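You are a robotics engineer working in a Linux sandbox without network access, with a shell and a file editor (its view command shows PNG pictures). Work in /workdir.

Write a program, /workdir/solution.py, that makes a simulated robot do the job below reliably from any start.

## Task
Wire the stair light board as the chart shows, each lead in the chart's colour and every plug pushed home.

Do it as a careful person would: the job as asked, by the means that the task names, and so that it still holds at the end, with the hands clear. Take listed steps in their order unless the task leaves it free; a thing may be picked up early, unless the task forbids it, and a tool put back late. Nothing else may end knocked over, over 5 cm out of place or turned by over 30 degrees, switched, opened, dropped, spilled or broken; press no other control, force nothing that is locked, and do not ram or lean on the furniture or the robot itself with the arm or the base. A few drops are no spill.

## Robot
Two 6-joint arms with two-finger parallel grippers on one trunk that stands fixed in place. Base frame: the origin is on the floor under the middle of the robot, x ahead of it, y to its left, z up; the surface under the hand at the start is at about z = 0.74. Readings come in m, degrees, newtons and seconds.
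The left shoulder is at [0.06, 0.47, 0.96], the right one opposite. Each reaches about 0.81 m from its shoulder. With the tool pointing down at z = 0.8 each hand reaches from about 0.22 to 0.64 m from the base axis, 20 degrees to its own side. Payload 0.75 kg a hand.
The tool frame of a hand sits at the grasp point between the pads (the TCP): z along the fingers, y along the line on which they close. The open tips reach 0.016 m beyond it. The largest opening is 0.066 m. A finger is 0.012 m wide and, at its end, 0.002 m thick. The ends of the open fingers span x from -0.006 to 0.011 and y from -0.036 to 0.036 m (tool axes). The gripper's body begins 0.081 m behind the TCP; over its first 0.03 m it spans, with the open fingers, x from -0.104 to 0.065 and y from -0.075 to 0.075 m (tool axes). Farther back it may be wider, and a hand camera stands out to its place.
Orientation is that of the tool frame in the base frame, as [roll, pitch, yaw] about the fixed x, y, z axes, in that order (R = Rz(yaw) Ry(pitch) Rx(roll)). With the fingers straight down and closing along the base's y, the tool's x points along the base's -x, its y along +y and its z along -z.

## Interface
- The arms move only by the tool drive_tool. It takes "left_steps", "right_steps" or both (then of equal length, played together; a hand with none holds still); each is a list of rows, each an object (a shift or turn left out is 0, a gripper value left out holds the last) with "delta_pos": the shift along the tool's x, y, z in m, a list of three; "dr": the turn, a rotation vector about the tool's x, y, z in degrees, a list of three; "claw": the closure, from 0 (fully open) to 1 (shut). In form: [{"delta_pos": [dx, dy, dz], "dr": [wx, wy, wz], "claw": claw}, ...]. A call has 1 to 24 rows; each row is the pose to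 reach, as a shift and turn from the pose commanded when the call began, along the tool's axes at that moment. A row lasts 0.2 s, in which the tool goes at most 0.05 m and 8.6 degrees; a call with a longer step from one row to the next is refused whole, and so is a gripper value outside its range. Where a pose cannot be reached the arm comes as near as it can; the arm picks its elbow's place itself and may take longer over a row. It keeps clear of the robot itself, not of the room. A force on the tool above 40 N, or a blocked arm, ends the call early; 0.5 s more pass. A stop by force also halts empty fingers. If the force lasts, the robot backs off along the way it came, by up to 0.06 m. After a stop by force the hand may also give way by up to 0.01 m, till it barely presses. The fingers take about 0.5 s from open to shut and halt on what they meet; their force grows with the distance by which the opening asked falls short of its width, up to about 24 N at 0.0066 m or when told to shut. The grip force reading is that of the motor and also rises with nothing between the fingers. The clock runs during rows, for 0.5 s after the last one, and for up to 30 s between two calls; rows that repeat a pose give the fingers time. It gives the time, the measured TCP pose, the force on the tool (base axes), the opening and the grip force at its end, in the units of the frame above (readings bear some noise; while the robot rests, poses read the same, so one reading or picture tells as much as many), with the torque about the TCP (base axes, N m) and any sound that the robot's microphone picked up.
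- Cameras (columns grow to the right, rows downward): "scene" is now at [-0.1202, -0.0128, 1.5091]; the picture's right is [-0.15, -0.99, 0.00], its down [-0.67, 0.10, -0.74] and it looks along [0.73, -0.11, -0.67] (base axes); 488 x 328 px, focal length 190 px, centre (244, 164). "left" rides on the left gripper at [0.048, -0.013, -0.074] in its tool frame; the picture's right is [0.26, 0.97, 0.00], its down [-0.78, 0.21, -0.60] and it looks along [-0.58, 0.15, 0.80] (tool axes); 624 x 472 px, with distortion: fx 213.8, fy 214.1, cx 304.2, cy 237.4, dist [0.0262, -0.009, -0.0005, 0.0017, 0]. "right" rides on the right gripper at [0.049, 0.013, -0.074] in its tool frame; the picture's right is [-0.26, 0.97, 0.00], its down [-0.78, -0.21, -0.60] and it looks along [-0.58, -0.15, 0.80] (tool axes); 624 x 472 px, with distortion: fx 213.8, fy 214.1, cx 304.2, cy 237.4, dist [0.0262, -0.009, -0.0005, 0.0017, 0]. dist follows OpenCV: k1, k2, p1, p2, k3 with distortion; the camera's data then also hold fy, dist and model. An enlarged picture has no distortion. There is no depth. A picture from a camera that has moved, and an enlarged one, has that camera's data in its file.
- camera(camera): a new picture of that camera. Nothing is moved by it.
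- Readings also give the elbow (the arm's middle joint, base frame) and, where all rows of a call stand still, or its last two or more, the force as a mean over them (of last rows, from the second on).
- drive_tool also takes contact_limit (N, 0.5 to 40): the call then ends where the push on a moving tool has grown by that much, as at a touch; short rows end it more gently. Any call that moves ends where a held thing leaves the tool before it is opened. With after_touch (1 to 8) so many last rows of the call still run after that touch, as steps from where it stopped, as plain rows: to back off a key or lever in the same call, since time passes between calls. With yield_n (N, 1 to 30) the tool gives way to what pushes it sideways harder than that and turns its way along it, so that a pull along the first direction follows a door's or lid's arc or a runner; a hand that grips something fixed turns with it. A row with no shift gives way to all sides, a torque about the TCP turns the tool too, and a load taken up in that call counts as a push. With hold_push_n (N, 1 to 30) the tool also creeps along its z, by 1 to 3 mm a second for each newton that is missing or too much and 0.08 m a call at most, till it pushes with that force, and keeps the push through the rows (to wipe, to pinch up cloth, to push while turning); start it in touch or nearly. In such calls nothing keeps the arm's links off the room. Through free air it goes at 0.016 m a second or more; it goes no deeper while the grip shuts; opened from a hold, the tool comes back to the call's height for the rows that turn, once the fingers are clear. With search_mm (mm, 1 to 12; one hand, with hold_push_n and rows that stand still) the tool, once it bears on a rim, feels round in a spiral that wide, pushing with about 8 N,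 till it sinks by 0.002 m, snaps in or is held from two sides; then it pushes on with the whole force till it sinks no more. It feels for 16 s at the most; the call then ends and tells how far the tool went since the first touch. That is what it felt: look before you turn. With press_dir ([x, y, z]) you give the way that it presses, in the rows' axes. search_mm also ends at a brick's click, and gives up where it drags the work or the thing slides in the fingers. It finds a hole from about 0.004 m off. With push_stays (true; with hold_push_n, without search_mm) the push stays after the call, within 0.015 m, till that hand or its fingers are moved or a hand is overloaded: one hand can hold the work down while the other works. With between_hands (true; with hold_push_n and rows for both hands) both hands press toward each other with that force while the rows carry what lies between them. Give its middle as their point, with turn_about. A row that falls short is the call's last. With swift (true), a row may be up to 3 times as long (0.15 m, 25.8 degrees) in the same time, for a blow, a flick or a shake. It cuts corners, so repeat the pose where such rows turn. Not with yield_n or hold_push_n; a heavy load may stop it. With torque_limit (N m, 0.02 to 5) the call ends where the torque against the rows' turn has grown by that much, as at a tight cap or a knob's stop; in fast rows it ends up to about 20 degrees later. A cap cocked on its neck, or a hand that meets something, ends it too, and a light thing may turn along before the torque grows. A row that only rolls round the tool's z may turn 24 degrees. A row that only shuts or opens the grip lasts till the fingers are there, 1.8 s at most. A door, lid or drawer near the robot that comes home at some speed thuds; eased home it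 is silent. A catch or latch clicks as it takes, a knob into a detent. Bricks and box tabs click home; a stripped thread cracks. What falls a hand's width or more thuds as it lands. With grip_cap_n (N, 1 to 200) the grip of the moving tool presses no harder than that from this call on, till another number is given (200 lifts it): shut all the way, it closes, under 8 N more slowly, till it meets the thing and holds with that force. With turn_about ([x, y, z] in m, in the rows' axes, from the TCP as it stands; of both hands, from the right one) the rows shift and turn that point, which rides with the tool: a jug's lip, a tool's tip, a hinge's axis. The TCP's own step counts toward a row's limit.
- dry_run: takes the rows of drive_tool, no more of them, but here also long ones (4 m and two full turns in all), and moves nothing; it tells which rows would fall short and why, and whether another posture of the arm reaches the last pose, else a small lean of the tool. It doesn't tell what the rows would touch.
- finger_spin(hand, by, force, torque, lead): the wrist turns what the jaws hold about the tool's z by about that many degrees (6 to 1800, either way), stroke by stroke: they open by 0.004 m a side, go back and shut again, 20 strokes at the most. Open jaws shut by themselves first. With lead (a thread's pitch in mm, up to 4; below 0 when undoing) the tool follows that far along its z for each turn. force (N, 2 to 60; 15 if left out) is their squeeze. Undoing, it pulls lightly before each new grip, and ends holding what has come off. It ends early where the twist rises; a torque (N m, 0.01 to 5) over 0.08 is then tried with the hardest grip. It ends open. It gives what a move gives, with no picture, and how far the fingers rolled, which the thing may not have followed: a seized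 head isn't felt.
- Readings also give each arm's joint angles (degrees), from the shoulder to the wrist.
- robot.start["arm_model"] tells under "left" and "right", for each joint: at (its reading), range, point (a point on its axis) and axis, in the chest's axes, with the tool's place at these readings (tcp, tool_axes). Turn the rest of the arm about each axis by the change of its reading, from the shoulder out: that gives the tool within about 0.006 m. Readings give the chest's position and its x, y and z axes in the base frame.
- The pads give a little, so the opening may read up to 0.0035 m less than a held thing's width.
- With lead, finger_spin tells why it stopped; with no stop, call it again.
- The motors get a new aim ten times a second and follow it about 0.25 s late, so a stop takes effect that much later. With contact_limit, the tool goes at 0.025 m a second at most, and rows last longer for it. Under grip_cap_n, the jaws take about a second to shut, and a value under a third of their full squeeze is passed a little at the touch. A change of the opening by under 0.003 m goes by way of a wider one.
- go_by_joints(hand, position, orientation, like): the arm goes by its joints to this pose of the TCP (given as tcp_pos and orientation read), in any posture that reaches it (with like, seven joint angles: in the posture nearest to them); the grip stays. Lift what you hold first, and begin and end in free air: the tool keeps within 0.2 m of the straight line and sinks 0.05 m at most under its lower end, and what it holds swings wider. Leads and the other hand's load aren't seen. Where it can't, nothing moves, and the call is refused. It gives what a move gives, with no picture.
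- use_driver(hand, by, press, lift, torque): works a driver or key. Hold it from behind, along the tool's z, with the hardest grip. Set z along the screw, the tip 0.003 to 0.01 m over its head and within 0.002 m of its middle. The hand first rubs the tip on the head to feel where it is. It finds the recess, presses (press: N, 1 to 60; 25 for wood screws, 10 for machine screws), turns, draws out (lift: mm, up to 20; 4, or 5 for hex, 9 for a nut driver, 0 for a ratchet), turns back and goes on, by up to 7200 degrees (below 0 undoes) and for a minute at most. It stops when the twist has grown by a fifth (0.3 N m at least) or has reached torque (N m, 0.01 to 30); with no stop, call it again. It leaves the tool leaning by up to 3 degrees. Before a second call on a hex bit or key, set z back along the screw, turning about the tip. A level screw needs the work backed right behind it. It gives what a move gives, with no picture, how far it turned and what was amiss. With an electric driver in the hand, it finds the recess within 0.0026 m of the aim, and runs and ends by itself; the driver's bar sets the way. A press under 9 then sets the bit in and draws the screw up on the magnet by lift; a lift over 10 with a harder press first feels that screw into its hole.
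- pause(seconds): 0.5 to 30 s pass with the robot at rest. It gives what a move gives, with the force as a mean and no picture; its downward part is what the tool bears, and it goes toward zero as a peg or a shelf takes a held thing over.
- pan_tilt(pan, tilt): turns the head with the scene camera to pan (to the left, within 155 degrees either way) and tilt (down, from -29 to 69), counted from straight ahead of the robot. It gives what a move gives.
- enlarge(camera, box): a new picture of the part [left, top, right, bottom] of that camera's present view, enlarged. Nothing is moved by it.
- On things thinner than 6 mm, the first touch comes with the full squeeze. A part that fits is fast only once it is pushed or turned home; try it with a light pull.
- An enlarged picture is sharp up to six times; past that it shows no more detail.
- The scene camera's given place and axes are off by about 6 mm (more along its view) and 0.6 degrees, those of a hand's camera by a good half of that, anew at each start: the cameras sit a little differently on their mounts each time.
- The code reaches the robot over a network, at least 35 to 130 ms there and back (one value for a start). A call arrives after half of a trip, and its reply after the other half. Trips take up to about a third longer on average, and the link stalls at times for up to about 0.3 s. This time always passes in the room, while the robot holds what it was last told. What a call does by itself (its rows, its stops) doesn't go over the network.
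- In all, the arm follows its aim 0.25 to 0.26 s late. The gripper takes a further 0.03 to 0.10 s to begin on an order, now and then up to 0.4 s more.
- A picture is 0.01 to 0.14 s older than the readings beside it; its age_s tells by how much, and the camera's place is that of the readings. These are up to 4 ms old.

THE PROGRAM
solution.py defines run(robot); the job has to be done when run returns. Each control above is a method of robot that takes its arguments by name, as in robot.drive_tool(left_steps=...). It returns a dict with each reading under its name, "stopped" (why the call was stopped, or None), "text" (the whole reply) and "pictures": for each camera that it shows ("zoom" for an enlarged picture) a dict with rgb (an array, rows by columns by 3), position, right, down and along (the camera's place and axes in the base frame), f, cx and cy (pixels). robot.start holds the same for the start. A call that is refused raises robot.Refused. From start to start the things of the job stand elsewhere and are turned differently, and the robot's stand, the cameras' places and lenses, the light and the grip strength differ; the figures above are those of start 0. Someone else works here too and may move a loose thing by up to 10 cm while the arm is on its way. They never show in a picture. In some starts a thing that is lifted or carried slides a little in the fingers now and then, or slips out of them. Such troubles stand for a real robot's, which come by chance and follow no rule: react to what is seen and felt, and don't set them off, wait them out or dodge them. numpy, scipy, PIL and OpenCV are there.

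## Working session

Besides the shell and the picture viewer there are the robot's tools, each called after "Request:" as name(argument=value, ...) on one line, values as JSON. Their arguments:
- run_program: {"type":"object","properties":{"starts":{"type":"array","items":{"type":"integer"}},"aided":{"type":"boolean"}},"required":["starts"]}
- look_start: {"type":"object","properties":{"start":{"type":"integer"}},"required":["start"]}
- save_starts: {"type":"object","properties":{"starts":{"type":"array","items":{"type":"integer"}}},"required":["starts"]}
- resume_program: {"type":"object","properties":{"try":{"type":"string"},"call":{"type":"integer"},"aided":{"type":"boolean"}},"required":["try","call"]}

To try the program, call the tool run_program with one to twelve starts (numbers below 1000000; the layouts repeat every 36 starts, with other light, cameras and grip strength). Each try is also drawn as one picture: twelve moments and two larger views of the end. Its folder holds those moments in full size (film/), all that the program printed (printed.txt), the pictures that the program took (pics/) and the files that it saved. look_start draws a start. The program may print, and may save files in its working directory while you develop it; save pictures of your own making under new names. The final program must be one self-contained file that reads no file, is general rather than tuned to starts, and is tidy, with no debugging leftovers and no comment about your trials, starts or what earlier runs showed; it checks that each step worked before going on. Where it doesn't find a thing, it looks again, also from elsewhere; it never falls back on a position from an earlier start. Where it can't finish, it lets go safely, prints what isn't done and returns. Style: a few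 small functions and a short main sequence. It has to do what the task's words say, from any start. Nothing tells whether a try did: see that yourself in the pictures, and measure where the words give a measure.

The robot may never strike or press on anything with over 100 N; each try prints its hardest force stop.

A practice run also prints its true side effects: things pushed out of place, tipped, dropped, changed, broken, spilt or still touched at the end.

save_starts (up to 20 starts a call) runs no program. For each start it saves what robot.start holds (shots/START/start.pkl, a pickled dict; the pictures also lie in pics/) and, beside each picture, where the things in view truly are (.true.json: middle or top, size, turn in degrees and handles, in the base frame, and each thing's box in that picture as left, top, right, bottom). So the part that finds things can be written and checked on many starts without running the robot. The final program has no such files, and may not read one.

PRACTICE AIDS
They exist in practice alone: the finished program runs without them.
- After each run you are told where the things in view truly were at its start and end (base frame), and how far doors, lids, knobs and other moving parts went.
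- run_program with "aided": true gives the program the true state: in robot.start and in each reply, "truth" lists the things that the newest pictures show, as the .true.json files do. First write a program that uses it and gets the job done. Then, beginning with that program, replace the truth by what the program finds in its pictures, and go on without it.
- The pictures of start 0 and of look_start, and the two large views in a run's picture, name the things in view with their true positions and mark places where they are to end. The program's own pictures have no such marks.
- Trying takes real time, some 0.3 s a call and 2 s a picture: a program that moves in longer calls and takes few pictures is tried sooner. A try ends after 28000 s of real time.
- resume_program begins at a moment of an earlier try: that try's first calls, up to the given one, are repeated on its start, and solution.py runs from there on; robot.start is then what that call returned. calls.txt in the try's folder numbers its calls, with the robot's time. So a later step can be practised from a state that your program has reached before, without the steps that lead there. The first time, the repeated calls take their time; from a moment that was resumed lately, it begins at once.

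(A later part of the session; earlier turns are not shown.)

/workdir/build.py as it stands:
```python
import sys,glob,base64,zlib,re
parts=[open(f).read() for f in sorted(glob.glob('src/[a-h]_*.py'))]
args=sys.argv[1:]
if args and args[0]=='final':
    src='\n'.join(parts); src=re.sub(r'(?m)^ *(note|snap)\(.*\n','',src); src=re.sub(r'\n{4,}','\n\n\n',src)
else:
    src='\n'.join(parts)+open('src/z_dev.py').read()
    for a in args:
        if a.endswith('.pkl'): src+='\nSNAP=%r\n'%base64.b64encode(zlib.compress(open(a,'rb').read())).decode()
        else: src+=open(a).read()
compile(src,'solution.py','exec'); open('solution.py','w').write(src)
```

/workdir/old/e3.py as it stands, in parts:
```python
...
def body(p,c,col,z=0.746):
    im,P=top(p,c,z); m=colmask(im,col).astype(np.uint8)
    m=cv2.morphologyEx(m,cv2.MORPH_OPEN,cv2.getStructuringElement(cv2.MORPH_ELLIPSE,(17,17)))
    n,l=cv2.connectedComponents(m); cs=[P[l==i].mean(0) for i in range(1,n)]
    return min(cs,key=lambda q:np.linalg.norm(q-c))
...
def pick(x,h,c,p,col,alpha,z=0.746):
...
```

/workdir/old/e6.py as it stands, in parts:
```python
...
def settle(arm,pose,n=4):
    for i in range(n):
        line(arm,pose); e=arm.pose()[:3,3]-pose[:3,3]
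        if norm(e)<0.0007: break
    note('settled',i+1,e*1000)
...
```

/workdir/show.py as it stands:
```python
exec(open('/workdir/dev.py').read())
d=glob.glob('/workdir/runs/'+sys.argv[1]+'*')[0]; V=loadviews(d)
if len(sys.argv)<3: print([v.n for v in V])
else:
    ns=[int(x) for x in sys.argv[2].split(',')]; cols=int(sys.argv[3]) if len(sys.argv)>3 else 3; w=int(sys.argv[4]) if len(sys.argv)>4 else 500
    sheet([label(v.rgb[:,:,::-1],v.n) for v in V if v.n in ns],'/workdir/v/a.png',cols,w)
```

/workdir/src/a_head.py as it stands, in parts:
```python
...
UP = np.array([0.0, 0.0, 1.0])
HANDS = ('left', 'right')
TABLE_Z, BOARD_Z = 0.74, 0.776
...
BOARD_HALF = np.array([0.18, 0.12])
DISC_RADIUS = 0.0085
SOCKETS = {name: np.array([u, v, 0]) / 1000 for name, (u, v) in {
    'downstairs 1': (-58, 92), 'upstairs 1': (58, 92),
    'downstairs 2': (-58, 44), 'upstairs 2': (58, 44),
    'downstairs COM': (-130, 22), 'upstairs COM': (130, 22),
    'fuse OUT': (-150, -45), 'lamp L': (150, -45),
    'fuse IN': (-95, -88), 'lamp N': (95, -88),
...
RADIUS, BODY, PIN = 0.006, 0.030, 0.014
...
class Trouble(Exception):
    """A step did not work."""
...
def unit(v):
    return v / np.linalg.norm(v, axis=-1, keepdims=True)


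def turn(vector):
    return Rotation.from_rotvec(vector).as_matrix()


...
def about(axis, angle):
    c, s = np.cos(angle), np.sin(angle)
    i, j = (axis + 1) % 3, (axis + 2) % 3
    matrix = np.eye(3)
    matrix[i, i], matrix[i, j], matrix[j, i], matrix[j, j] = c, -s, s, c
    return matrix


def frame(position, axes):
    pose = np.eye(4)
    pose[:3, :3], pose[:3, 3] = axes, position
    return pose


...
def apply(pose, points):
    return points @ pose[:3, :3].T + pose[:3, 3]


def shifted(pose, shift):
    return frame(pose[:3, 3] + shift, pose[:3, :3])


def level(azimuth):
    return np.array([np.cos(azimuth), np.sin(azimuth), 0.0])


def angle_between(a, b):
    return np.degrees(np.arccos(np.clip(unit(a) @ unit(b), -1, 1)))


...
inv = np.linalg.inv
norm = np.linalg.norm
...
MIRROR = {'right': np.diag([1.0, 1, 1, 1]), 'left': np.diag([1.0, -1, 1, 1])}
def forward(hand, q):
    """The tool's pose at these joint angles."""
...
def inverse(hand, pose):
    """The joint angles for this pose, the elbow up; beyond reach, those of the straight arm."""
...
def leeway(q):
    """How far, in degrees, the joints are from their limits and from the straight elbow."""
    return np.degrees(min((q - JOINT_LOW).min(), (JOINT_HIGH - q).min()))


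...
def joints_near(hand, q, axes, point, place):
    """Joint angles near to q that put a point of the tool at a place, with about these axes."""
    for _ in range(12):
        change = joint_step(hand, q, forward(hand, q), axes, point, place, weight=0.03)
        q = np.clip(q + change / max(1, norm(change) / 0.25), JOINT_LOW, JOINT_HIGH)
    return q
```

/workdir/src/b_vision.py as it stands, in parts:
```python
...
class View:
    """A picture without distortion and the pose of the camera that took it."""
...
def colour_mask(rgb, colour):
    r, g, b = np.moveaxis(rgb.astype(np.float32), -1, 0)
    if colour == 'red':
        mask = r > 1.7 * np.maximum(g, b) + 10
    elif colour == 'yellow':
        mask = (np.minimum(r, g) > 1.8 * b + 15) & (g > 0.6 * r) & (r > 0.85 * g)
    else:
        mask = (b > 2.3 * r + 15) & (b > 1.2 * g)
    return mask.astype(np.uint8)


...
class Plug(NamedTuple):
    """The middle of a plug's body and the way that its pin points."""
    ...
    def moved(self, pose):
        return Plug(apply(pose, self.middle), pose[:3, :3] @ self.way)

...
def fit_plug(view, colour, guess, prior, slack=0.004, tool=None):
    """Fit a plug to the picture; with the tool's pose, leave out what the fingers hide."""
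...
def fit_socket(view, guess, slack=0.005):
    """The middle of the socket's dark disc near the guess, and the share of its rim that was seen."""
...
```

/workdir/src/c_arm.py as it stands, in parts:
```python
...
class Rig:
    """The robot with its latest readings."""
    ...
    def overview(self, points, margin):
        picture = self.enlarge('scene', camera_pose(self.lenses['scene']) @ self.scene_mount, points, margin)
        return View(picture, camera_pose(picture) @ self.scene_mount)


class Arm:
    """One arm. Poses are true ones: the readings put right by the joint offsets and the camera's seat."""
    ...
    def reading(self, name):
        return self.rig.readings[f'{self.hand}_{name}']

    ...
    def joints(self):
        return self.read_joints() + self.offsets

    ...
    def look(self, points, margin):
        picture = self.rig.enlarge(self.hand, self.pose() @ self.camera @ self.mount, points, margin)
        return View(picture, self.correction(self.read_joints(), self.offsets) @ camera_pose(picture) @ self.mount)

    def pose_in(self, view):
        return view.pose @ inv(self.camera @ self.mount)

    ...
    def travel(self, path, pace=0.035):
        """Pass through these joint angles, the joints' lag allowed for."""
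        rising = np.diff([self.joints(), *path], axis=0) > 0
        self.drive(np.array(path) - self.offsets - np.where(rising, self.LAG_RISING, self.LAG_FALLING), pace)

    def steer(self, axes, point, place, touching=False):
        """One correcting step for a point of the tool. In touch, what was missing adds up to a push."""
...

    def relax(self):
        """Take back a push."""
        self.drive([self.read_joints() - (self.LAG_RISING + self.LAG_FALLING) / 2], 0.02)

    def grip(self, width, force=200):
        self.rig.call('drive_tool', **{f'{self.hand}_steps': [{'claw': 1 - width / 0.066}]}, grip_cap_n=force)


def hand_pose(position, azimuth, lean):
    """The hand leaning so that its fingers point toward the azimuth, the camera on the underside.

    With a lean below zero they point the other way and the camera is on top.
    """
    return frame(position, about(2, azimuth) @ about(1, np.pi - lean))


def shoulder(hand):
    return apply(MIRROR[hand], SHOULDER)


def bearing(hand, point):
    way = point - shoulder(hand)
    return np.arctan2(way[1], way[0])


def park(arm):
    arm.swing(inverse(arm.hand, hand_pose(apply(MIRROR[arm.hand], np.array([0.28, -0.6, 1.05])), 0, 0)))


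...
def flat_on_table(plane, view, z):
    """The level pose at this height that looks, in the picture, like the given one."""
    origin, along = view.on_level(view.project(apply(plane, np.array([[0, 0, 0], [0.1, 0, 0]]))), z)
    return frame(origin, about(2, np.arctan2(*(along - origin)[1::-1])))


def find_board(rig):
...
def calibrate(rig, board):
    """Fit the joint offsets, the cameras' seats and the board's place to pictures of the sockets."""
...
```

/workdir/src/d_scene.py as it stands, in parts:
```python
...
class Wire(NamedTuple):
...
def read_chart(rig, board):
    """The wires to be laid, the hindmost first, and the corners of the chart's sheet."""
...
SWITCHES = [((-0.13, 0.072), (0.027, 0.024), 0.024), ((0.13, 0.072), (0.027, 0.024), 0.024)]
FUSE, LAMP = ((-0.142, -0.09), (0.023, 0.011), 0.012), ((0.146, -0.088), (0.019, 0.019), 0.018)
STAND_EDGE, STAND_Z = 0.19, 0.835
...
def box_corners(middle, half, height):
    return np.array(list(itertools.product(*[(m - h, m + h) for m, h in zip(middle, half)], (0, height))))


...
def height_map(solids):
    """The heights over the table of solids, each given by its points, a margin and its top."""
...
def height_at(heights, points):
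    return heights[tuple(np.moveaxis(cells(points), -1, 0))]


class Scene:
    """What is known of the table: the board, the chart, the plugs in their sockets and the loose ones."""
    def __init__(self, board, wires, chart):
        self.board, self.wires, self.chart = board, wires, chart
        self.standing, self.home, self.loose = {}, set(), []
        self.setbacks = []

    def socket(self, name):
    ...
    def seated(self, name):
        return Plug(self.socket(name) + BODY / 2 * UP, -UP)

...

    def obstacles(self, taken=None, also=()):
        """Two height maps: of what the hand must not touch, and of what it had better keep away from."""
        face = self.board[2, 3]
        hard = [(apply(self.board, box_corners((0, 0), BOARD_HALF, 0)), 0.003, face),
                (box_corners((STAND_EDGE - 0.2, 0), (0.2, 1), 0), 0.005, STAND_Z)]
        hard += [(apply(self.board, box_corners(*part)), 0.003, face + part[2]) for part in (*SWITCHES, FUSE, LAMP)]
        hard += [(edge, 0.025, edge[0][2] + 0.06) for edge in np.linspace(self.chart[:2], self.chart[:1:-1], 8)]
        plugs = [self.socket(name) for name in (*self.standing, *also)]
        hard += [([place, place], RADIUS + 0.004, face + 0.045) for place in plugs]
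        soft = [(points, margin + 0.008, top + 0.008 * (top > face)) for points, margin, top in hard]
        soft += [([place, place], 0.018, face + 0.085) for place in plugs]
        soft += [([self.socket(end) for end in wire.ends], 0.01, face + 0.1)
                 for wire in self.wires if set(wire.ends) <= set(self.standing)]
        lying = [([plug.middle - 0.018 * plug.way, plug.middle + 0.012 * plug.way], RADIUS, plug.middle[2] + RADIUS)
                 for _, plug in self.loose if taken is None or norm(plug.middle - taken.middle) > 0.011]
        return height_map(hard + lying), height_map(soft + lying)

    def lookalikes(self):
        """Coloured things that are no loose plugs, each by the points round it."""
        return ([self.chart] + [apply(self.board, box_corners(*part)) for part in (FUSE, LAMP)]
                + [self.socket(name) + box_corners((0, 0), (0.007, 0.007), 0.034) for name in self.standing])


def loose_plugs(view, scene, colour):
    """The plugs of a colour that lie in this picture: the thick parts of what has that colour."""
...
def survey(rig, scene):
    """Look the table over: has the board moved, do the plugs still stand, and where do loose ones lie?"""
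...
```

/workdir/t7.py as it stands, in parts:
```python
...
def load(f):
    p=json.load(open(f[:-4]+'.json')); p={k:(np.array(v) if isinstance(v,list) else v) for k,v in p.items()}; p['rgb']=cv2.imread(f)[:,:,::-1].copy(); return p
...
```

```bash
cd /workdir && python3 - <<'E'
import re
def sub(f,a,b):
    s=open(f).read(); assert s.count(a)==1,(f,a,s.count(a)); open(f,'w').write(s.replace(a,b))
sub('src/a_head.py','DISC_RADIUS = 0.0085','DISC_RADIUS = 0.0086')
sub('src/a_head.py','''def angle_between(a, b):
    return np.degrees(np.arccos(np.clip(unit(a) @ unit(b), -1, 1)))
''','''def azimuth_of(vector):
    return np.arctan2(vector[1], vector[0])


def wrapped(angle):
    return (angle + np.pi) % (2 * np.pi) - np.pi


def angle_between(a, b):
    return np.arccos(np.clip(unit(a) @ unit(b), -1, 1))
''')
sub('src/b_vision.py','''        mask = r > 1.7 * np.maximum(g, b) + 10
    elif colour == 'yellow':
        mask = (np.minimum(r, g) > 1.8 * b + 15) & (g > 0.6 * r) & (r > 0.85 * g)
    else:
        mask = (b > 2.3 * r + 15) & (b > 1.2 * g)''','''        mask = (r > 1.5 * np.maximum(g, b) + 15) & (g < 1.6 * b + 20)
    elif colour == 'yellow':
        mask = (np.minimum(r, g) > 1.55 * b + 15) & (g > 0.6 * r) & (r > 0.85 * g)
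    else:
        mask = (b > 1.3 * g + 6) & (b > 1.6 * r + 25)''')
sub('src/c_arm.py','''    way = point - shoulder(hand)
    return np.arctan2(way[1], way[0])
''','''    return azimuth_of(point - shoulder(hand))
''')
sub('src/c_arm.py','''def park(arm):
    arm.swing(inverse(arm.hand, hand_pose(apply(MIRROR[arm.hand], np.array([0.28, -0.6, 1.05])), 0, 0)))
''','''PARKED = inverse('right', hand_pose([0.28, -0.6, 1.05], 0, 0))
''')
sub('src/c_arm.py','        park(arm)\n','        arm.swing(PARKED)\n')
sub('src/c_arm.py',"np.arctan2(*(along - origin)[1::-1])","azimuth_of(along - origin)")
sub('src/c_arm.py','''    def relax(self):''','''    def settle(self, axes, point, place, tolerance=0.0008):
        for _ in range(4):
            if norm(apply(self.pose(), point) - place) > tolerance:
                self.steer(axes, point, place)

    def relax(self):''')
s=open('src/d_scene.py').read()
a=s.index('    def obstacles('); b=s.index('    def lookalikes(')
s=s[:a]+'''    def obstacles(self, taken, also=()):
        """Two height maps: of what the hand must not touch, and of what it had better keep away from.

        The plug that is taken is left out; the sockets named besides count as filled.
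        """
        face = self.board[2, 3]
        hard = [(apply(self.board, box_corners((0, 0), BOARD_HALF, 0)), 0.003, face),
                (box_corners((STAND_EDGE - 0.2, 0), (0.2, 1), 0), 0.005, STAND_Z)]
        hard += [(apply(self.board, box_corners(*part)), 0.003, face + part[2]) for part in (*SWITCHES, FUSE, LAMP)]
        hard += [(edge, 0.025, edge[0][2] + 0.06) for edge in np.linspace(self.chart[:2], self.chart[:1:-1], 8)]
        filled = {name for name in (*self.standing, *also) if norm(self.seated(name).middle - taken.middle) > 0.011}
        hard += [([self.socket(name)] * 2, RADIUS + 0.004, face + 0.045) for name in filled]
        soft = [(points, margin + 0.008, top + 0.008 * (top > face)) for points, margin, top in hard]
        soft += [([self.socket(name)] * 2, 0.018, face + 0.085) for name in filled]
        for wire in self.wires:
            ends = [self.socket(end) for end in wire.ends if end in filled]
            if len(ends) == 2:
                soft.append((ends, 0.01, face + 0.1))
            elif ends and taken.way[2] > -0.7:
                soft += [([ends[0], ends[0] + part * (taken.middle - ends[0])], 0.008, face + height)
                         for part, height in ((0.35, 0.085), (0.5, 0.06), (0.65, 0.035))]
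        lying = [([plug.middle - 0.018 * plug.way, plug.middle + 0.012 * plug.way], RADIUS, plug.middle[2] + RADIUS)
                 for _, plug in self.loose if norm(plug.middle - taken.middle) > 0.011]
        return height_map(hard + lying), height_map(soft + lying)

'''+s[b:]
s=s.replace("        self.setbacks = []\n","        self.landing, self.setbacks = {}, []\n")
open('src/d_scene.py','w').write(s)
E
cat > src/e_plan.py <<'E'

# ---------------------------------------------------------------- planning

PAD, GAP = np.array([0.0025, 0, 0.0105]), 0.024
TETHER, LAID = 0.22, 0.16
HOPELESS = 25


def block(x, y, z, step=0.01):
    """Points on the faces of a box."""
    ticks = [np.linspace(low, high, 2 + int((high - low) / step)) for low, high in (x, y, z)]
    points = np.stack(np.meshgrid(*ticks), -1).reshape(-1, 3)
    return points[np.any((points == points.min(axis=0)) | (points == points.max(axis=0)), axis=1)]


# The right hand with some room round it: fingers, rail, the two cameras and the body.
FINGERS = np.array([[x, side * y, 0.016 - t] for t in np.linspace(0, 0.09, 16) for side in (-1, 1)
                    for x in np.linspace(-0.006 - 0.14 * t, 0.011 + 0.12 * t, 4)
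                    for y in (GAP / 2, GAP / 2 + 0.002 + 0.41 * t)])
HAND_POINTS = np.concatenate([
    FINGERS, block((-0.039, 0.039), (-0.079, 0.079), (-0.11, -0.077)),
    block((0.035, 0.07), (-0.007, 0.033), (-0.1, -0.068)), block((-0.116, -0.03), (-0.029, 0.029), (-0.135, -0.09)),
    block((-0.045, 0.045), (-0.045, 0.045), (-0.245, -0.11), 0.02)])


class Grasp(NamedTuple):
    """How a hand takes a plug: the way that the fingers cross it and their angle to its pin."""
    cost: float
    hand: str
    across: np.ndarray
    angle: float
    q: np.ndarray


class Plan(NamedTuple):
    """A plug, how it is picked up, how it is held in its socket, and where the lead's other plug is laid."""
    cost: float
    plug: Plug = None
    pick: Grasp = None
    socket: str = None
    seat: Grasp = None
    trail: np.ndarray = None


def best(plans):
    return min(plans, key=lambda plan: plan.cost, default=Plan(np.inf))


def crowding(hand, pose, obstacles):
    """The cost of the hand's being at this pose among the things on the table."""
    points = apply(pose @ MIRROR[hand], HAND_POINTS)
    hard, soft = (np.maximum(height_at(heights, points) - points[:, 2], 0) for heights in obstacles)
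    return HOPELESS * (hard.max() > 0) + 200 * hard.max() + norm(soft) / 0.05


def grasp_pose(scene, plug, across, angle):
    """The tool's pose on a plug, a little behind its middle, and how far the floor keeps the pads off its axis."""
    across = unit(across - (across @ plug.way) * plug.way)
    z = np.cos(angle) * plug.way + np.sin(angle) * across
    x = np.sin(angle) * plug.way - np.cos(angle) * across
    axes = np.array([x, np.cross(z, x), z]).T
    pose = frame(plug.middle - 0.005 * plug.way - axes @ PAD, axes)
    floor = min(scene.floor(plug.middle), plug.middle[2] - RADIUS)
    lift = max(0, floor + 0.0005 - apply(pose, FINGERS)[:, 2].min()) / max(0.5, -across[2])
    return shifted(pose, -lift * across), lift


def grasps(scene, hand, plug, obstacles, choices):
    """Those of the choices, each a cost, a way across and an angle, that the hand can take."""
    found = []
    for cost, across, angle in choices:
        pose, lift = grasp_pose(scene, plug, across, angle)
        q = inverse(hand, pose)
        if leeway(q) > 4 and lift < 0.0055:
            cost += crowding(hand, pose, obstacles) + (lift / 0.005) ** 2 + (8 / leeway(q)) ** 2
            cost += sum(2 * np.exp(-norm(q - failed) ** 2 / 0.1) for by, failed in scene.setbacks if by == hand)
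            found += [Grasp(cost, hand, across, angle, q)] * bool(cost < HOPELESS)
    return found


def picks(scene, hand, plug, obstacles, angles=range(60, 111, 10)):
    down = unit(plug.way[2] * plug.way - UP)
    return grasps(scene, hand, plug, obstacles, [
        ((roll / 16) ** 2, turn(np.radians(roll) * plug.way) @ down, np.radians(angle))
        for roll in (0, -8, 8, -16, 16) for angle in angles])


def seats(scene, hand, socket, also=()):
    """The grasps with which a hand can push a plug into a socket; best along the arm, where it is stiff."""
    plug = scene.seated(socket)
    return grasps(scene, hand, plug, scene.obstacles(plug, also), [
        ((swing / 35) ** 2 + ((angle - 40) / 25) ** 2,
         level(bearing(hand, plug.middle) + np.radians(swing)), np.radians(angle))
        for swing in range(-75, 76, 15) for angle in range(30, 56, 5)])


def heading(grasp):
    """The azimuth in which the cable leaves the hand, counted on through the turns of the wrist."""
    q = grasp.q
    rough = MIRROR[grasp.hand][1, 1] * (q[0] - q[5] - q[3] * np.cos(q[4]))
    return rough + wrapped(azimuth_of(forward(grasp.hand, q)[:3, 1]) - np.pi / 2 - rough)


def pair_up(scene, plug, picks, socket, seats, anchor=None):
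    """The pick and the seat that go best together: with little to tip, and no cable wound round the hand."""
    if not picks or not seats:
        return Plan(np.inf)
    tipping = np.abs(np.subtract.outer([g.angle for g in picks], [g.angle for g in seats]))
    costs = np.add.outer([g.cost for g in picks], [g.cost for g in seats])
    costs += (tipping / np.radians(30)) ** 2 + HOPELESS * (tipping > np.radians(51))
    if anchor:
        before, after = (azimuth_of(scene.socket(anchor) - end) for end in (plug.middle, scene.socket(socket)))
        first, last = (np.array([heading(g) for g in group]) for group in (picks, seats))
        wound = np.subtract.outer(wrapped(before - first) + first + wrapped(after - before), last)
        costs += np.minimum((wound / 2.2) ** 4, 8)
    i, j = np.unravel_index(costs.argmin(), costs.shape)
    return Plan(costs[i, j], plug, picks[i], socket, seats[j])


def lying_at(scene, point, way):
    return Plug(np.r_[point[:2], scene.floor(point) + RADIUS], way)


def roughness(plug, obstacles, length):
    """The cost of what stands or falls away round a place where a plug is to lie."""
    axes = np.array([plug.way, np.cross(UP, plug.way), UP])
    around = plug.middle + block((-length, length), (-0.025, 0.025), (0, 0), 0.005) @ axes
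    steps = np.abs(height_at(obstacles[0], around) - (plug.middle[2] - RADIUS))
    return 15 * np.mean(steps > 0.003) + 4 * (plug.middle[2] < BOARD_Z) + HOPELESS * (plug.middle[0] < STAND_EDGE + 0.07)


def trails(scene, socket, other):
    """The cost of each way in which a lead may trail from its first socket, with what follows from it."""
    second = {hand: seats(scene, hand, other, [socket]) for hand in HANDS}
    options = []
    for way in map(level, np.radians(range(0, 360, 15))):
        plug = lying_at(scene, scene.socket(socket) + LAID * way, way)
        obstacles = scene.obstacles(plug, [socket])
        line = scene.socket(socket) + np.outer(np.linspace(0.02, LAID + 0.05, 40), way)
        under = height_at(scene.obstacles(scene.seated(socket))[1], line) - scene.board[2, 3]
        cost = roughness(plug, obstacles, 0.05) + 300 * np.mean(np.maximum(under, 0))
        if cost < HOPELESS:
            cost += best(pair_up(scene, plug, picks(scene, hand, plug, obstacles), other, second[hand], socket)
                         for hand in HANDS).cost
        options.append((min(cost, HOPELESS) / 2, way))
    return options


def plan_first(scene, wire, plugs, hands=HANDS):
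    """How one of these plugs best goes into one of the wire's sockets, the other plug being laid down handy."""
    plans = []
    for socket, other in itertools.permutations(wire.ends):
        options = trails(scene, socket, other)

        def trail_for(seat):
            return min(((cost + (angle_between(way, seat.across) / 2) ** 6, way) for cost, way in options),
                       key=lambda option: option[0])

        for hand in hands:
            far = 3 * (MIRROR[hand][1, 1] * (SOCKETS[socket][0] + SOCKETS[other][0]) < -0.01)
            choice = [seat._replace(cost=seat.cost + far + trail_for(seat)[0]) for seat in seats(scene, hand, socket)]
            for plug in plugs:
                plan = pair_up(scene, plug, picks(scene, hand, plug, scene.obstacles(plug)), socket, choice)
                plans += [plan._replace(trail=trail_for(plan.seat)[1])] if plan.seat else []
    return best(plans)


def plan_second(scene, socket, anchor, plug):
    return best(pair_up(scene, plug, picks(scene, hand, plug, scene.obstacles(plug)), socket,
                        seats(scene, hand, socket), anchor) for hand in HANDS)
E
cat > t11.py <<'E'
exec(open('dev.py').read())
note=print
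W=[Wire('yellow',('downstairs 1','upstairs 1')),Wire('yellow',('downstairs 2','upstairs 2')),Wire('red',('downstairs COM','fuse OUT')),Wire('red',('upstairs COM','lamp L')),Wire('red',('fuse IN','supply L')),Wire('blue',('lamp N','supply N'))]
def truth_scene(s):
    T={}
    for c in ('scene','left','right'):
        for t in json.load(open(f'shots/{s}/pics/000_{c}.true.json'))['things']: T[(t['name'],tuple(t['centre']))]=t
    T=list(T.values()); B=[t for t in T if 'board' in t['name']][0]
    board=frame([*B['centre'][:2],BOARD_Z],about(2,np.radians(B['yaw'])))
    c=board[:3,3]; chart=np.array([[c[0]+.2,c[1]+.2,.74],[c[0]+.2,c[1]-.2,.74],[c[0]+.33,c[1]-.2,1.0],[c[0]+.33,c[1]+.2,1.0]])
    sc=Scene(board,W,chart)
    sc.loose=[(t['name'].split()[0],Plug(np.array(t['centre']),level(np.radians(t['yaw']-90)))) for t in T if 'plug' in t['name']]
    return sc
def ps(sc,p):
    if not p.pick: return 'NONE'
    return '%.1f %s %s th%.0f g%.0f (%.1f) -> %s b%.0f sw%.0f (%.1f)'%(p.cost,p.pick.hand[0],p.plug.middle[:2].round(2),np.degrees(p.pick.angle),np.degrees(np.arccos(min(1,-p.pick.across[2]))),p.pick.cost,p.socket,np.degrees(p.seat.angle),np.degrees(wrapped(azimuth_of(p.seat.across)-bearing(p.seat.hand,sc.socket(p.socket)))),p.seat.cost)+('' if p.trail is None else ' L%s'%(apply(inv(sc.board),sc.socket(p.socket)+LAID*p.trail)[:2]*1000).round())
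if __name__=='__main__':
  for s in map(int,sys.argv[1:]):
    sc=truth_scene(s); print('start',s,sc.board[:2,3],len(sc.loose)); t=time.time()
    for w in W:
        p=plan_first(sc,w,[p for c,p in sc.loose if c==w.colour])
        if not p.pick: print('  NONE',w.colour,[p.middle[:2] for c,p in sc.loose if c==w.colour]); sc.standing.update({e:w.colour for e in w.ends}); continue
        sc.loose=[(c,x) for c,x in sc.loose if c!=w.colour or norm(x.middle-p.plug.middle)>0.05]
        sc.standing[p.socket]=w.colour; o=[e for e in w.ends if e!=p.socket][0]
        p2=plan_second(sc,o,p.socket,lying_at(sc,sc.socket(p.socket)+LAID*p.trail,p.trail)); sc.standing[o]=w.colour
        print('  ',ps(sc,p),'||',ps(sc,p2))
    print(round(time.time()-t,1))
E
python3 t11.py 0 6 16 22
```

```text
start 0 [ 0.501 -0.07 ] 10
   4.9 r [ 0.57 -0.3 ] th90 g0 (0.3) -> upstairs 1 b55 sw15 (3.2) L[-31. -41.] || 3.5 r [ 0.46 -0.04] th80 g8 (1.1) -> downstairs 1 b55 sw-15 (1.1)
   4.9 l [0.61 0.27] th100 g0 (0.8) -> downstairs 2 b55 sw0 (1.8) L[ 75. -45.] || 1.6 r [ 0.46 -0.15] th80 g0 (0.3) -> upstairs 2 b55 sw0 (0.5)
   3.9 l [0.54 0.2 ] th90 g0 (0.5) -> downstairs COM b55 sw0 (2.1) L[  3. -67.] || 2.3 r [ 0.43 -0.08] th90 g0 (0.2) -> fuse OUT b55 sw0 (0.6)
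   2.8 r [ 0.44 -0.38] th60 g0 (0.7) -> upstairs COM b45 sw0 (1.9) L[-14. -48.] || 2.5 r [ 0.45 -0.06] th80 g8 (0.9) -> lamp L b55 sw0 (0.9)
  NONE red []
   3.4 r [ 0.43 -0.46] th60 g0 (0.6) -> lamp N b45 sw0 (2.5) L[-38.   1.] || 3.8 r [ 0.5  -0.03] th70 g0 (2.2) -> supply N b50 sw-15 (0.4)
15.0
start 6 [ 0.378 -0.033] 9
   2.1 l [0.46 0.33] th70 g0 (0.4) -> downstairs 1 b50 sw0 (1.2) L[79. 10.] || 1.6 r [ 0.39 -0.11] th80 g0 (0.2) -> upstairs 1 b55 sw0 (0.7)
   1.9 r [ 0.3 -0.3] th60 g0 (0.5) -> upstairs 2 b45 sw0 (1.1) L[-82. -34.] || 1.7 l [0.34 0.05] th80 g0 (0.3) -> downstairs 2 b55 sw15 (0.6)
   2.5 l [0.39 0.22] th70 g0 (0.4) -> downstairs COM b55 sw0 (1.9) L[  7. -60.] || 2.1 l [ 0.32 -0.04] th80 g0 (0.7) -> fuse OUT b50 sw0 (0.4)
   3.0 r [ 0.38 -0.36] th60 g0 (0.6) -> upstairs COM b50 sw0 (2.3) L[-10. -56.] || 3.2 r [ 0.32 -0.02] th80 g0 (0.7) -> lamp L b40 sw-15 (0.7)
  NONE red []
   5.6 r [ 0.48 -0.45] th60 g0 (0.7) -> lamp N b35 sw0 (4.3) L[-42.  -6.] || 7.8 l [0.37 0.01] th80 g0 (1.8) -> supply N b35 sw0 (3.8)
13.2Traceback (most recent call last):
  File "/workdir/t11.py", line 19, in <module>
    sc=truth_scene(s); print('start',s,sc.board[:2,3],len(sc.loose)); t=time.time()
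  File "/workdir/t11.py", line 8, in truth_scene
    T=list(T.values()); B=[t for t in T if 'board' in t['name']][0]
                          ~~~~~~~~~~~~~~~~~~~~~~~~~~~~~~~~~~~~~~^^^
IndexError: list index out of range
```

```bash
cd /workdir && cat > src/f_work.py <<'E'

# ---------------------------------------------------------------- picking up and carrying

def raised(hand, q, z):
    """The joint angles with the hand lifted straight up to this height, if it is lower."""
    pose = forward(hand, q)
    pad = apply(pose, PAD)
    return joints_near(hand, q, pose[:3, :3], PAD, np.r_[pad[:2], max(pad[2], z)])


def backed_off(pose, distance):
    return shifted(pose, -distance * pose[:3, 2])


def go_to(arm, goal, obstacles):
    """Bring the hand to these joint angles, over whatever is in the way."""
    def path(z):
        return [arm.joints(), raised(arm.hand, arm.joints(), z), raised(arm.hand, goal, z), goal]

    def cost(z):
        between = np.linspace(path(z)[:-1], path(z)[1:], 10).reshape(-1, 6)
        return 10 * z + sum(crowding(arm.hand, forward(arm.hand, q), obstacles) for q in between)

    arm.travel(path(min((TABLE_Z, 0.88, 0.96, 1.04, 1.12), key=cost))[1:])


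def hover(arm, scene, plug, grasp, distance):
    pose = backed_off(grasp_pose(scene, plug, grasp.across, grasp.angle)[0], distance)
    go_to(arm, joints_near(arm.hand, grasp.q, pose[:3, :3], PAD, apply(pose, PAD)), scene.obstacles(plug))


def locate(arm, scene, colour, plug, search=False):
    """A plug on the table or in a socket, as the hand's camera shows it."""
    view = arm.look(plug.middle, 0.05 if search else 0.03)
    guesses = [plug]
    if search and plug.way[2] > -0.9:
        guesses += [seen for seen in loose_plugs(view, scene, colour) if norm(seen.middle - plug.middle) < 0.025]
        guesses += [Plug(guess.middle, -guess.way) for guess in guesses]

    def prior(fit):
        gaps = [(fit.middle[2] - plug.middle[2]) / 0.001, (fit.way[2] - plug.way[2]) / 0.06]
        if plug.way[2] < -0.9:
            gaps = [gaps[0] / 3, *(fit.middle - plug.middle)[:2] / 0.001, *fit.way[:2] / 0.06]
        return 2 * np.arcsinh(gaps)

    fit, share = max((fit_plug(view, colour, guess, prior) for guess in guesses), key=lambda result: result[1])
    note('locate', mm(fit.middle - plug.middle), fit.way.round(2), round(share, 2), truth_gap(arm.rig, fit))
    if share < 0.5:
        raise Trouble(f'the {colour} plug is not where it was seen')
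    return fit


def check_hold(arm):
    if not 0.008 < arm.reading('width') < 0.0135:
        raise Trouble(f'the {arm.hand} hand holds no plug')


def take(arm, scene, colour, plug, grasp):
    """Close in on a plug from a hover and grip it."""
    hover(arm, scene, plug, grasp, 0.018)
    plug = locate(arm, scene, colour, plug)
    pose = grasp_pose(scene, plug, grasp.across, grasp.angle)[0]
    arm.settle(pose[:3, :3], PAD, apply(backed_off(pose, 0.012), PAD), 0.0015)
    arm.settle(pose[:3, :3], PAD, apply(pose, PAD))
    note('at grasp', mm(apply(inv(pose), apply(arm.pose(), PAD)) - PAD))
    arm.grip(0)
    held = plug.moved(inv(arm.pose()))
    arm.held = Plug(held.middle * [1, 0, 1], unit(held.way * [1, 0, 1]))
    note('gripped', arm.reading('width'), told(arm.held))
    check_hold(arm)


def pick_up(arm, scene, colour, plan, anchor=None):
    """Look at the plan's plug from near by, choose the grasp anew and take the plug."""
    arm.grip(GAP)
    hover(arm, scene, plan.plug, plan.pick, 0.05)
    plug = locate(arm, scene, colour, plan.plug, search=True)
    scene.loose = [(c, plug if p is plan.plug else p) for c, p in scene.loose]
    options = picks(scene, arm.hand, plug, scene.obstacles(plug))
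    pick = pair_up(scene, plug, options, plan.socket, [plan.seat], anchor).pick if plan.seat else best(options)
    if not isinstance(pick, Grasp):
        raise Trouble(f'the fingers cannot get at the {colour} plug')
    take(arm, scene, colour, plug, pick)


def carry(arm, goal, places, turned):
    """Take the pads through some places, the hand having made these parts of its turn to the goal's axes."""
    here, path = arm.joints(), []
    for place, part in zip(places, turned):
        q = here + part * (goal - here)
        path.append(joints_near(arm.hand, q, forward(arm.hand, q)[:3, :3], PAD, place))
    arm.travel(path, 0.025)
    check_hold(arm)


def lay_out(arm, scene, plan):
    """Lift the lead clear, let its hanging plug touch down and lay it out on the way to the socket."""
    hole, start, high = scene.socket(plan.socket), apply(arm.pose(), PAD), 1.08
    spot = hole + 0.18 * plan.trail - 0.04 * plan.seat.across
    rise = np.linspace(start, np.r_[start[:2], high], 5)[1:]
    carry(arm, plan.seat.q, [*rise, *np.linspace(rise[-1], np.r_[spot[:2], high], 5)[1:]], np.arange(-3, 5).clip(0) / 4)
    angles = np.radians(range(0, 81, 10))
    snap('hanging', arm.rig.overview(spot + 0.12 * UP, 0.2))
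    carry(arm, plan.seat.q, [spot + np.sin(a) * (hole - spot) + (0.05 + 0.13 * np.cos(a)) * UP for a in angles], [1] * 9)
    scene.landing[plan.socket] = hole + LAID * plan.trail


def bring_over(arm, scene, plan):
    """Carry a lead's second plug over its socket, low enough for the cable."""
    start, end = apply(arm.pose(), PAD), scene.socket(plan.socket) + 0.085 * UP
    places = np.linspace(np.r_[start[:2], end[2] - 0.02], end, 7)
    carry(arm, plan.seat.q, places, np.linspace(0, 1, 7) ** 1.5)


# ---------------------------------------------------------------- plugging in

def upright(arm, way):
    """The hand's axes, turned as little as it takes for this direction in the hand to point down."""
    axes = arm.pose()[:3, :3]
    return turn(np.cross(axes @ way, -UP)) @ axes


def pivot_of(held):
    return held.middle + ((PAD - held.middle) @ held.way) * held.way


def see_held(arm, colour, *also):
    """Measure how the plug sits between the fingers."""
    check_hold(arm)
    plug = arm.held.moved(arm.pose())
    view = arm.look([plug.middle - 0.025 * plug.way, plug.tip, *also], 0.012)
    tool = arm.pose_in(view)

    def prior(fit):
        held = fit.moved(inv(tool))
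        return [held.middle[1] / 0.001, held.way[1] / 0.02]

    fits = []
    for slide, swivel in itertools.product((0, 0.007, -0.007), (0, 0.35, -0.35)):
        pivot, way = pivot_of(arm.held), about(1, swivel) @ arm.held.way
        guess = Plug(pivot + ((arm.held.middle - pivot) @ arm.held.way + slide) * way, way)
        fits.append(fit_plug(view, colour, guess.moved(tool), prior, tool=tool))
        if fits[-1][1] > 0.75:
            break
    fit, share = max(fits, key=lambda result: result[1])
    note('held', told(fit.moved(inv(tool))), round(share, 2), len(fits), truth_gap(arm.rig, fit))
    if share < 0.45:
        raise Trouble(f'the {colour} plug was not made out between the fingers')
    arm.held = fit.moved(inv(tool))
    return view


def line_up(arm, colour, hole, axes):
    """Bring the pin just over the socket's mouth; gives the socket's place as the camera has it."""
    for height in (0.016, 0.005):
        arm.settle(axes, arm.held.tip, hole + height * UP, height / 8)
        seen, share = fit_socket(see_held(arm, colour, hole), hole)
        note('socket', mm(seen - hole), round(share, 2), 'tip', mm(apply(arm.pose(), arm.held.tip) - seen))
        if share > 0.45:
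            hole = seen
        elif height > 0.01:
            raise Trouble('the socket is not where it was seen')
    arm.settle(axes, arm.held.tip, hole + 0.003 * UP)
    return hole


def stand_up(arm, hole, axes):
    """Rest the pin in the socket's mouth and let the plug pivot upright in a light grip."""
    pivot, pointing = pivot_of(arm.held), axes @ arm.held.way
    length, outward = norm(arm.held.tip - pivot), -unit(pointing * [1, 1, 0])
    arm.grip(0, force=7)
    for depth in (0, 0.003):
        arm.steer(axes, arm.held.tip, hole - depth * UP - 0.001 * outward, touching=True)
    for slant in (*np.arange(angle_between(pointing, -UP), 0.05, -0.12)[1:], 0, 0):
        place = hole + (length - 0.004) * (np.cos(slant) * UP + np.sin(slant) * outward)
        place[2] = min(place[2], apply(arm.pose(), pivot)[2] + 0.001)
        arm.steer(axes, pivot, place, touching=True)
    arm.grip(0)
    way = -axes.T @ UP
    arm.held = Plug(pivot + (length - BODY / 2 - PIN) * way, way)


def depth_in(arm, hole):
    return hole[2] - apply(arm.pose(), arm.held.tip)[2]


def push_home(arm, hole):
    """Push the held plug straight down, step by step, till it snaps in; tells whether it did."""
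    arm.rig.snapped = False
    for step in range(16):
        pivot = pivot_of(arm.held)
        place = apply(arm.pose(), pivot)
        aside = (hole - place) * [1, 1, 0]
        place += aside * max(0, 1 - 0.0007 / max(norm(aside), 1e-6))
        snapped = arm.rig.snapped
        arm.steer(upright(arm, arm.held.way), pivot, place - (0.002 if snapped else 0.004) * UP, touching=True)
        note('push', mm(apply(arm.pose(), pivot) - hole), mm(depth_in(arm, hole)), arm.reading('force'), arm.rig.snapped)
        if snapped or norm(arm.reading('force')) > 30 or (step > 4 and depth_in(arm, hole) < 0.003):
            break
    return arm.rig.snapped


def draw_out(arm):
    """Draw the held plug straight up, out of the socket."""
    pose = arm.pose()
    for _ in range(20):
        arm.steer(pose[:3, :3], PAD, np.r_[apply(pose, PAD)[:2], apply(arm.pose(), PAD)[2] + 0.006], touching=True)
        if arm.pose()[2, 3] > pose[2, 3] + 0.02:
            return


def let_go(arm):
    arm.relax()
    arm.grip(GAP)
    arm.held = None
    pose = backed_off(arm.pose(), 0.05)
    arm.travel([joints_near(arm.hand, arm.joints(), pose[:3, :3], PAD, apply(pose, PAD))], 0.02)


def finish(arm, scene, colour, socket, hole):
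    """Push a plug whose pin is in the socket home, and leave it there if it went in."""
    snapped = push_home(arm, hole)
    see_held(arm, colour, hole)
    note('pushed', snapped, mm(depth_in(arm, hole)))
    if not snapped and depth_in(arm, hole) < 0.007:
        return False
    scene.standing[socket] = colour
    if snapped or depth_in(arm, hole) > PIN - 0.001:
        scene.home.add(socket)
    let_go(arm)
    return True


def plug_in(arm, scene, colour, plan):
    hole = scene.socket(plan.socket)
    for _ in range(4):
        axes = forward(arm.hand, plan.seat.q)[:3, :3]
        hole = line_up(arm, colour, hole, axes)
        if angle_between(axes @ arm.held.way, -UP) > 0.1:
            stand_up(arm, hole, axes)
            see_held(arm, colour, hole)
        plug = arm.held.moved(arm.pose())
        note('stood', mm(plug.tip - hole), np.degrees(angle_between(plug.way, -UP)).round())
        if angle_between(plug.way, -UP) < 0.2 and norm((plug.tip - hole)[:2]) < 0.003:
            if finish(arm, scene, colour, plan.socket, hole):
                return
        arm.relax()
        draw_out(arm)
    raise Trouble(f'the {colour} plug did not go into {plan.socket}')
E
cat > src/g_main.py <<'E'

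# ---------------------------------------------------------------- the job

def put_down(arm, scene):
    """Lay the held plug down on a free place near by and let go of it."""
    pad = apply(arm.pose(), PAD)
    options = []
    for distance, azimuth, way in itertools.product((0, 0.04, 0.08), range(0, 360, 45), range(0, 360, 45)):
        plug = lying_at(scene, pad + distance * level(np.radians(azimuth)), level(np.radians(way)))
        obstacles = scene.obstacles(plug)
        for grasp in picks(scene, arm.hand, plug, obstacles, [max(60, np.degrees(angle_between(arm.held.way, UP)))]):
            options.append(Plan(grasp.cost + roughness(plug, obstacles, 0.03) + 20 * distance
                                + norm(grasp.q - arm.joints()), plug, grasp))
    plan = best(options)
    if plan.pick:
        hover(arm, scene, plan.plug, plan.pick, 0.004)
    let_go(arm)


def withdraw(arm, scene):
    """Get the hand empty and out of the way."""
    if arm.held and arm.reading('width') > 0.003:
        put_down(arm, scene)
    if norm(arm.joints() - PARKED) > 0.2:
        arm.held = None
        arm.travel([raised(arm.hand, arm.joints(), 1.04), PARKED], 0.045)


def first_plug(rig, scene, wire):
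    plan = plan_first(scene, wire, [plug for colour, plug in scene.loose if colour == wire.colour])
    note('PLAN', told_plan(scene, plan))
    if plan.cost > HOPELESS:
        raise Trouble(f'no {wire.colour} lead can be picked up')
    arm = rig.arms[plan.pick.hand]
    pick_up(arm, scene, wire.colour, plan)
    lay_out(arm, scene, plan)
    plug_in(arm, scene, wire.colour, plan)


def second_plug(rig, scene, wire, anchor, socket):
    near = [plug for colour, plug in scene.loose
            if colour == wire.colour and norm(plug.middle - scene.socket(anchor)) < TETHER]
    plug = min(near, key=lambda plug: norm(plug.middle - scene.landing[anchor]), default=None)
    note('LANDED', plug and (mm(plug.middle - scene.landing[anchor]), mm(norm(plug.middle - scene.socket(anchor))), np.degrees(angle_between(plug.way, scene.landing[anchor] - scene.socket(anchor))).round()))
    plan = plan_second(scene, socket, anchor, plug) if plug else Plan(np.inf)
    note('PLAN', told_plan(scene, plan))
    if plan.cost > HOPELESS:
        raise Trouble(f'the other plug of the lead in {anchor} cannot be picked up')
    arm = rig.arms[plan.pick.hand]
    pick_up(arm, scene, wire.colour, plan, anchor)
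    bring_over(arm, scene, plan)
    plug_in(arm, scene, wire.colour, plan)


def work_on(rig, scene, wire):
    filled = [end for end in wire.ends if end in scene.standing]
    if not filled:
        first_plug(rig, scene, wire)
    elif len(filled) == 1:
        second_plug(rig, scene, wire, filled[0], *set(wire.ends) - set(filled))
    else:
        scene.home |= set(filled)


def run(robot):
    rig = Rig(robot)
    for arm in rig.arms.values():
        arm.swing(PARKED)
    board = calibrate(rig, find_board(rig))
    scene = Scene(board, *read_chart(rig, board))
    troubles = 0
    while troubles < 3:
        survey(rig, scene)
        snap(rig, scene)
        unfinished = [wire for wire in scene.wires if not set(wire.ends) <= scene.home]
        if not unfinished:
            break
        try:
            work_on(rig, scene, unfinished[0])
        except Trouble as trouble:
            troubles += 1
            note('TROUBLE', trouble)
        for arm in rig.arms.values():
            withdraw(arm, scene)
    print('left:', len(unfinished))
E
cat > src/z_dev.py <<'E'

# ---------------------------------------------------------------- DEV ONLY
import pickle, time, base64, zlib, traceback
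np.set_printoptions(precision=4, suppress=True, linewidth=220)
LOG, NOTES, VIEWS, SNAPS = [], [], [], {}
def note(*a): NOTES.append(f'[{len(LOG)}] ' + ' '.join(map(str, a)))
def mm(v): return np.round(1000 * np.asarray(v), 1)
def told(h): return '%s th %.0f piv %s' % (mm(h.middle), np.degrees(np.arctan2(h.way[0], h.way[2])), mm([(h.middle - PAD) @ h.way, np.cross(h.way, h.middle - PAD)[1]]))
def told_plan(sc, p):
    if not p.pick: return 'NONE'
    s = '%.1f %s %s th%.0f g%.0f (%.1f)' % (p.cost, p.pick.hand, p.plug.middle.round(3), np.degrees(p.pick.angle), np.degrees(np.arccos(min(1, -p.pick.across[2]))), p.pick.cost)
    if p.seat: s += ' -> %s b%.0f sw%.0f (%.1f)' % (p.socket, np.degrees(p.seat.angle), np.degrees(wrapped(azimuth_of(p.seat.across) - bearing(p.seat.hand, sc.socket(p.socket)))), p.seat.cost)
    return s + ('' if p.trail is None else ' L%s' % (apply(inv(sc.board), sc.socket(p.socket) + LAID * p.trail)[:2] * 1000).round())
def truth_gap(rig, plug):
    T = [t for t in rig.readings.get('truth') or [] if 'plug' in t['name']]
    if not T: return ''
    c = plug.middle + 0.0025 * plug.way
    t = min(T, key=lambda t: norm(t['centre'] - c))
    return 'TRUE d%s z%.3f tilt %s/%.0f' % (mm(c - t['centre']).round(), t['centre'][2], t['tilt'], np.degrees(angle_between(plug.way, -UP)))
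_call = Rig.call
def _logged(self, name, **k):
    r = _call(self, name, **k)
    LOG.append((name, k, {a: b for a, b in r.items() if a not in ('pictures',)}, {h: a.command.copy() for h, a in getattr(self, 'arms', {}).items()}))
    if r.get('stopped'): note('STOPPED', r['stopped'][:200])
    if r.get('heard'): note('HEARD', r['heard'])
    return r
Rig.call = _logged
_vinit = View.__init__
def _vlog(self, picture, pose):
    _vinit(self, picture, pose); self.n = len(LOG); VIEWS.append(self)
View.__init__ = _vlog
def plain(x):
    if isinstance(x, tuple): return (type(x).__name__, [plain(y) for y in x])
    if isinstance(x, list): return [plain(y) for y in x]
    if isinstance(x, dict): return {k: plain(v) for k, v in x.items()}
    return x
def rich(x):
    if isinstance(x, tuple): return tuple(map(rich, x[1])) if x[0] == 'tuple' else globals()[x[0]](*map(rich, x[1]))
    if isinstance(x, list): return [rich(y) for y in x]
    if isinstance(x, dict): return {k: rich(v) for k, v in x.items()}
    return x
def snap(rig, scene):
    if isinstance(rig, str): return
    state = dict(mount=rig.scene_mount, lenses={c: {k: (v if k != 'rgb' else v.shape) for k, v in p.items()} for c, p in rig.lenses.items()},
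                 arms={h: {k: v for k, v in a.__dict__.items() if k != 'rig'} for h, a in rig.arms.items()}, scene=scene.__dict__)
    SNAPS[len(LOG)] = pickle.dumps(plain(state)); note('snap', len(scene.loose), 'loose', len(scene.standing), 'standing', len(scene.home), 'home', 't', rig.readings['time_s'])
def unsnap(robot, data):
    state = rich(pickle.loads(data))
    rig = Rig.__new__(Rig); rig.robot = robot; rig.readings = dict(robot.start); rig.scene_mount = state['mount']; rig.snapped = False
    rig.lenses = {c: dict(p, rgb=np.zeros(p['rgb'], np.uint8)) for c, p in state['lenses'].items()}
    rig.arms = {}
    for h, d in state['arms'].items():
        a = rig.arms[h] = Arm.__new__(Arm); a.__dict__.update(d); a.rig = rig
    scene = Scene.__new__(Scene); scene.__dict__.update(state['scene'])
    return rig, scene
def dump():
    pickle.dump(LOG, open('log.pkl', 'wb')); pickle.dump(SNAPS, open('snaps.pkl', 'wb')); open('notes.txt', 'w').write('\n'.join(NOTES) + '\n')
    pickle.dump([(v.n, cv2.imencode('.jpg', v.rgb, [cv2.IMWRITE_JPEG_QUALITY, 96, cv2.IMWRITE_JPEG_SAMPLING_FACTOR, cv2.IMWRITE_JPEG_SAMPLING_FACTOR_444])[1], v.pose, v.f, v.centre) for v in VIEWS], open('views.pkl', 'wb'))
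_run = run
def run(robot):
    t = time.time()
    try: _run(robot)
    except Exception: note('CRASH', traceback.format_exc()); print(traceback.format_exc()[-400:])
    finally: dump(); print(sum('TROUBLE' in n for n in NOTES), 'troubles', len(LOG), 'calls', round(time.time() - t), 's')
E
python3 build.py; df -h /workdir | tail -1
```

```text
/dev/vda        252G  1.9G   80G   3% /
```

Request:
run_program(starts=[6], aided=true)

```text
start 6: the program ran to its end; ended at 116 s after 62 calls; force stops 0; side effects: none; picture: runs/016_start6/film.png
truly, at the start (base frame, m): red lead middle [0.453, 0.177, 0.743]; red plug middle [0.387, 0.224, 0.746], turned -118.0 degrees; red plug middle [0.368, 0.187, 0.746], turned -118.0 degrees; red lead middle [0.461, -0.352, 0.743]; red plug middle [0.385, -0.316, 0.746], turned -101.0 degrees; red plug middle [0.377, -0.357, 0.746], turned -101.0 degrees; yellow lead middle [0.531, 0.29, 0.743]; yellow plug middle [0.457, 0.328, 0.746], turned -102.0 degrees; yellow plug middle [0.448, 0.287, 0.746], turned -102.0 degrees; yellow lead middle [0.381, -0.285, 0.743]; yellow plug middle [0.302, -0.261, 0.746], turned -95.0 degrees; yellow plug middle [0.298, -0.303, 0.746], turned -95.0 degrees; red lead middle [0.558, 0.443, 0.743]; blue lead middle [0.554, -0.483, 0.743]; blue plug middle [0.477, -0.449, 0.746], turned -128.0 degrees; wiring board middle [0.378, -0.033, 0.767], turned -89.0 degrees
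truly, at the end (base frame, m): red lead middle [0.453, 0.177, 0.743]; red plug middle [0.387, 0.224, 0.746], turned -118.0 degrees; red plug middle [0.368, 0.187, 0.746], turned -118.0 degrees; red lead middle [0.461, -0.352, 0.743]; red plug middle [0.385, -0.316, 0.746], turned -101.0 degrees; red plug middle [0.377, -0.357, 0.746], turned -101.0 degrees; yellow lead middle [0.531, 0.29, 0.743]; yellow plug middle [0.457, 0.328, 0.746], turned -102.0 degrees; yellow plug middle [0.448, 0.287, 0.746], turned -102.0 degrees; yellow lead middle [0.381, -0.285, 0.743]; yellow plug middle [0.302, -0.261, 0.746], turned -95.0 degrees; yellow plug middle [0.298, -0.303, 0.746], turned -95.0 degrees; red lead middle [0.558, 0.443, 0.743]; red plug middle [0.487, 0.398, 0.746], turned -72.0 degrees; blue lead middle [0.554, -0.483, 0.743]
left: 6
3 troubles 62 calls 154 s
```

```bash
cd /workdir && cat runs/016_start6/notes.txt; python3 show.py 016
```

```text
[40] calibrated 17 0.2943952887806349 [ 0.3824 -0.0346  0.7764] -89.22046221068298 {'left': (array([-0.76, -0.47,  0.35,  2.08, -1.12,  1.38]), array([ 1. , -1.4,  7.5])), 'right': (array([ 0.6 ,  0.02, -0.01, -1.63, -1.08,  1.05]), array([-3.5, -3.6, -4. ]))}
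[44] snap 12 loose 0 standing 0 home t 58.7
[44] PLAN 2.1 left [0.465 0.326 0.746] th70 g0 (0.4) -> downstairs 1 b50 sw0 (1.3) L[79. 10.]
[47] locate [-2.5  0.9 -1.3] [-0.98  0.2   0.01] 0.94 TRUE d[ 3. -1. -1.] z0.746 tilt 90/90
[47] TROUBLE the fingers cannot get at the yellow plug
[51] snap 12 loose 0 standing 0 home t 84.3
[51] PLAN 2.1 left [0.465 0.326 0.746] th70 g0 (0.4) -> downstairs 1 b50 sw0 (1.3) L[79. 10.]
[54] locate [-2.3  1.  -0.9] [-0.98  0.2   0.01] 0.94 TRUE d[ 3. -1. -1.] z0.746 tilt 90/90
[54] TROUBLE the fingers cannot get at the yellow plug
[58] snap 12 loose 0 standing 0 home t 100.3
[58] PLAN 2.1 left [0.465 0.326 0.746] th70 g0 (0.4) -> downstairs 1 b50 sw0 (1.3) L[79. 10.]
[61] locate [-2.4  0.8 -1.1] [-0.98  0.2   0.01] 0.94 TRUE d[ 3. -1. -1.] z0.746 tilt 90/90
[61] TROUBLE the fingers cannot get at the yellow plug
[5, 7, 9, 11, 13, 15, 17, 19, 21, 24, 26, 28, 30, 32, 34, 36, 38, 40, 41, 42, 43, 44, 47, 49, 50, 51, 54, 56, 57, 58, 61]
```

```bash
cd /workdir && cat > sub.py <<'E'
def sub(f,a,b):
    f='/workdir/src/'+f; s=open(f).read(); assert s.count(a)==1,(f,a,s.count(a)); open(f,'w').write(s.replace(a,b))
E
python3 - <<'E'
from sub import sub
sub('e_plan.py',"    points = apply(pose @ MIRROR[hand], HAND_POINTS)\n","    points = apply(pose @ MIRROR[hand], HAND_POINTS) + 0.003 * UP\n")
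E
python3 build.py
```

```text
(no output)
```

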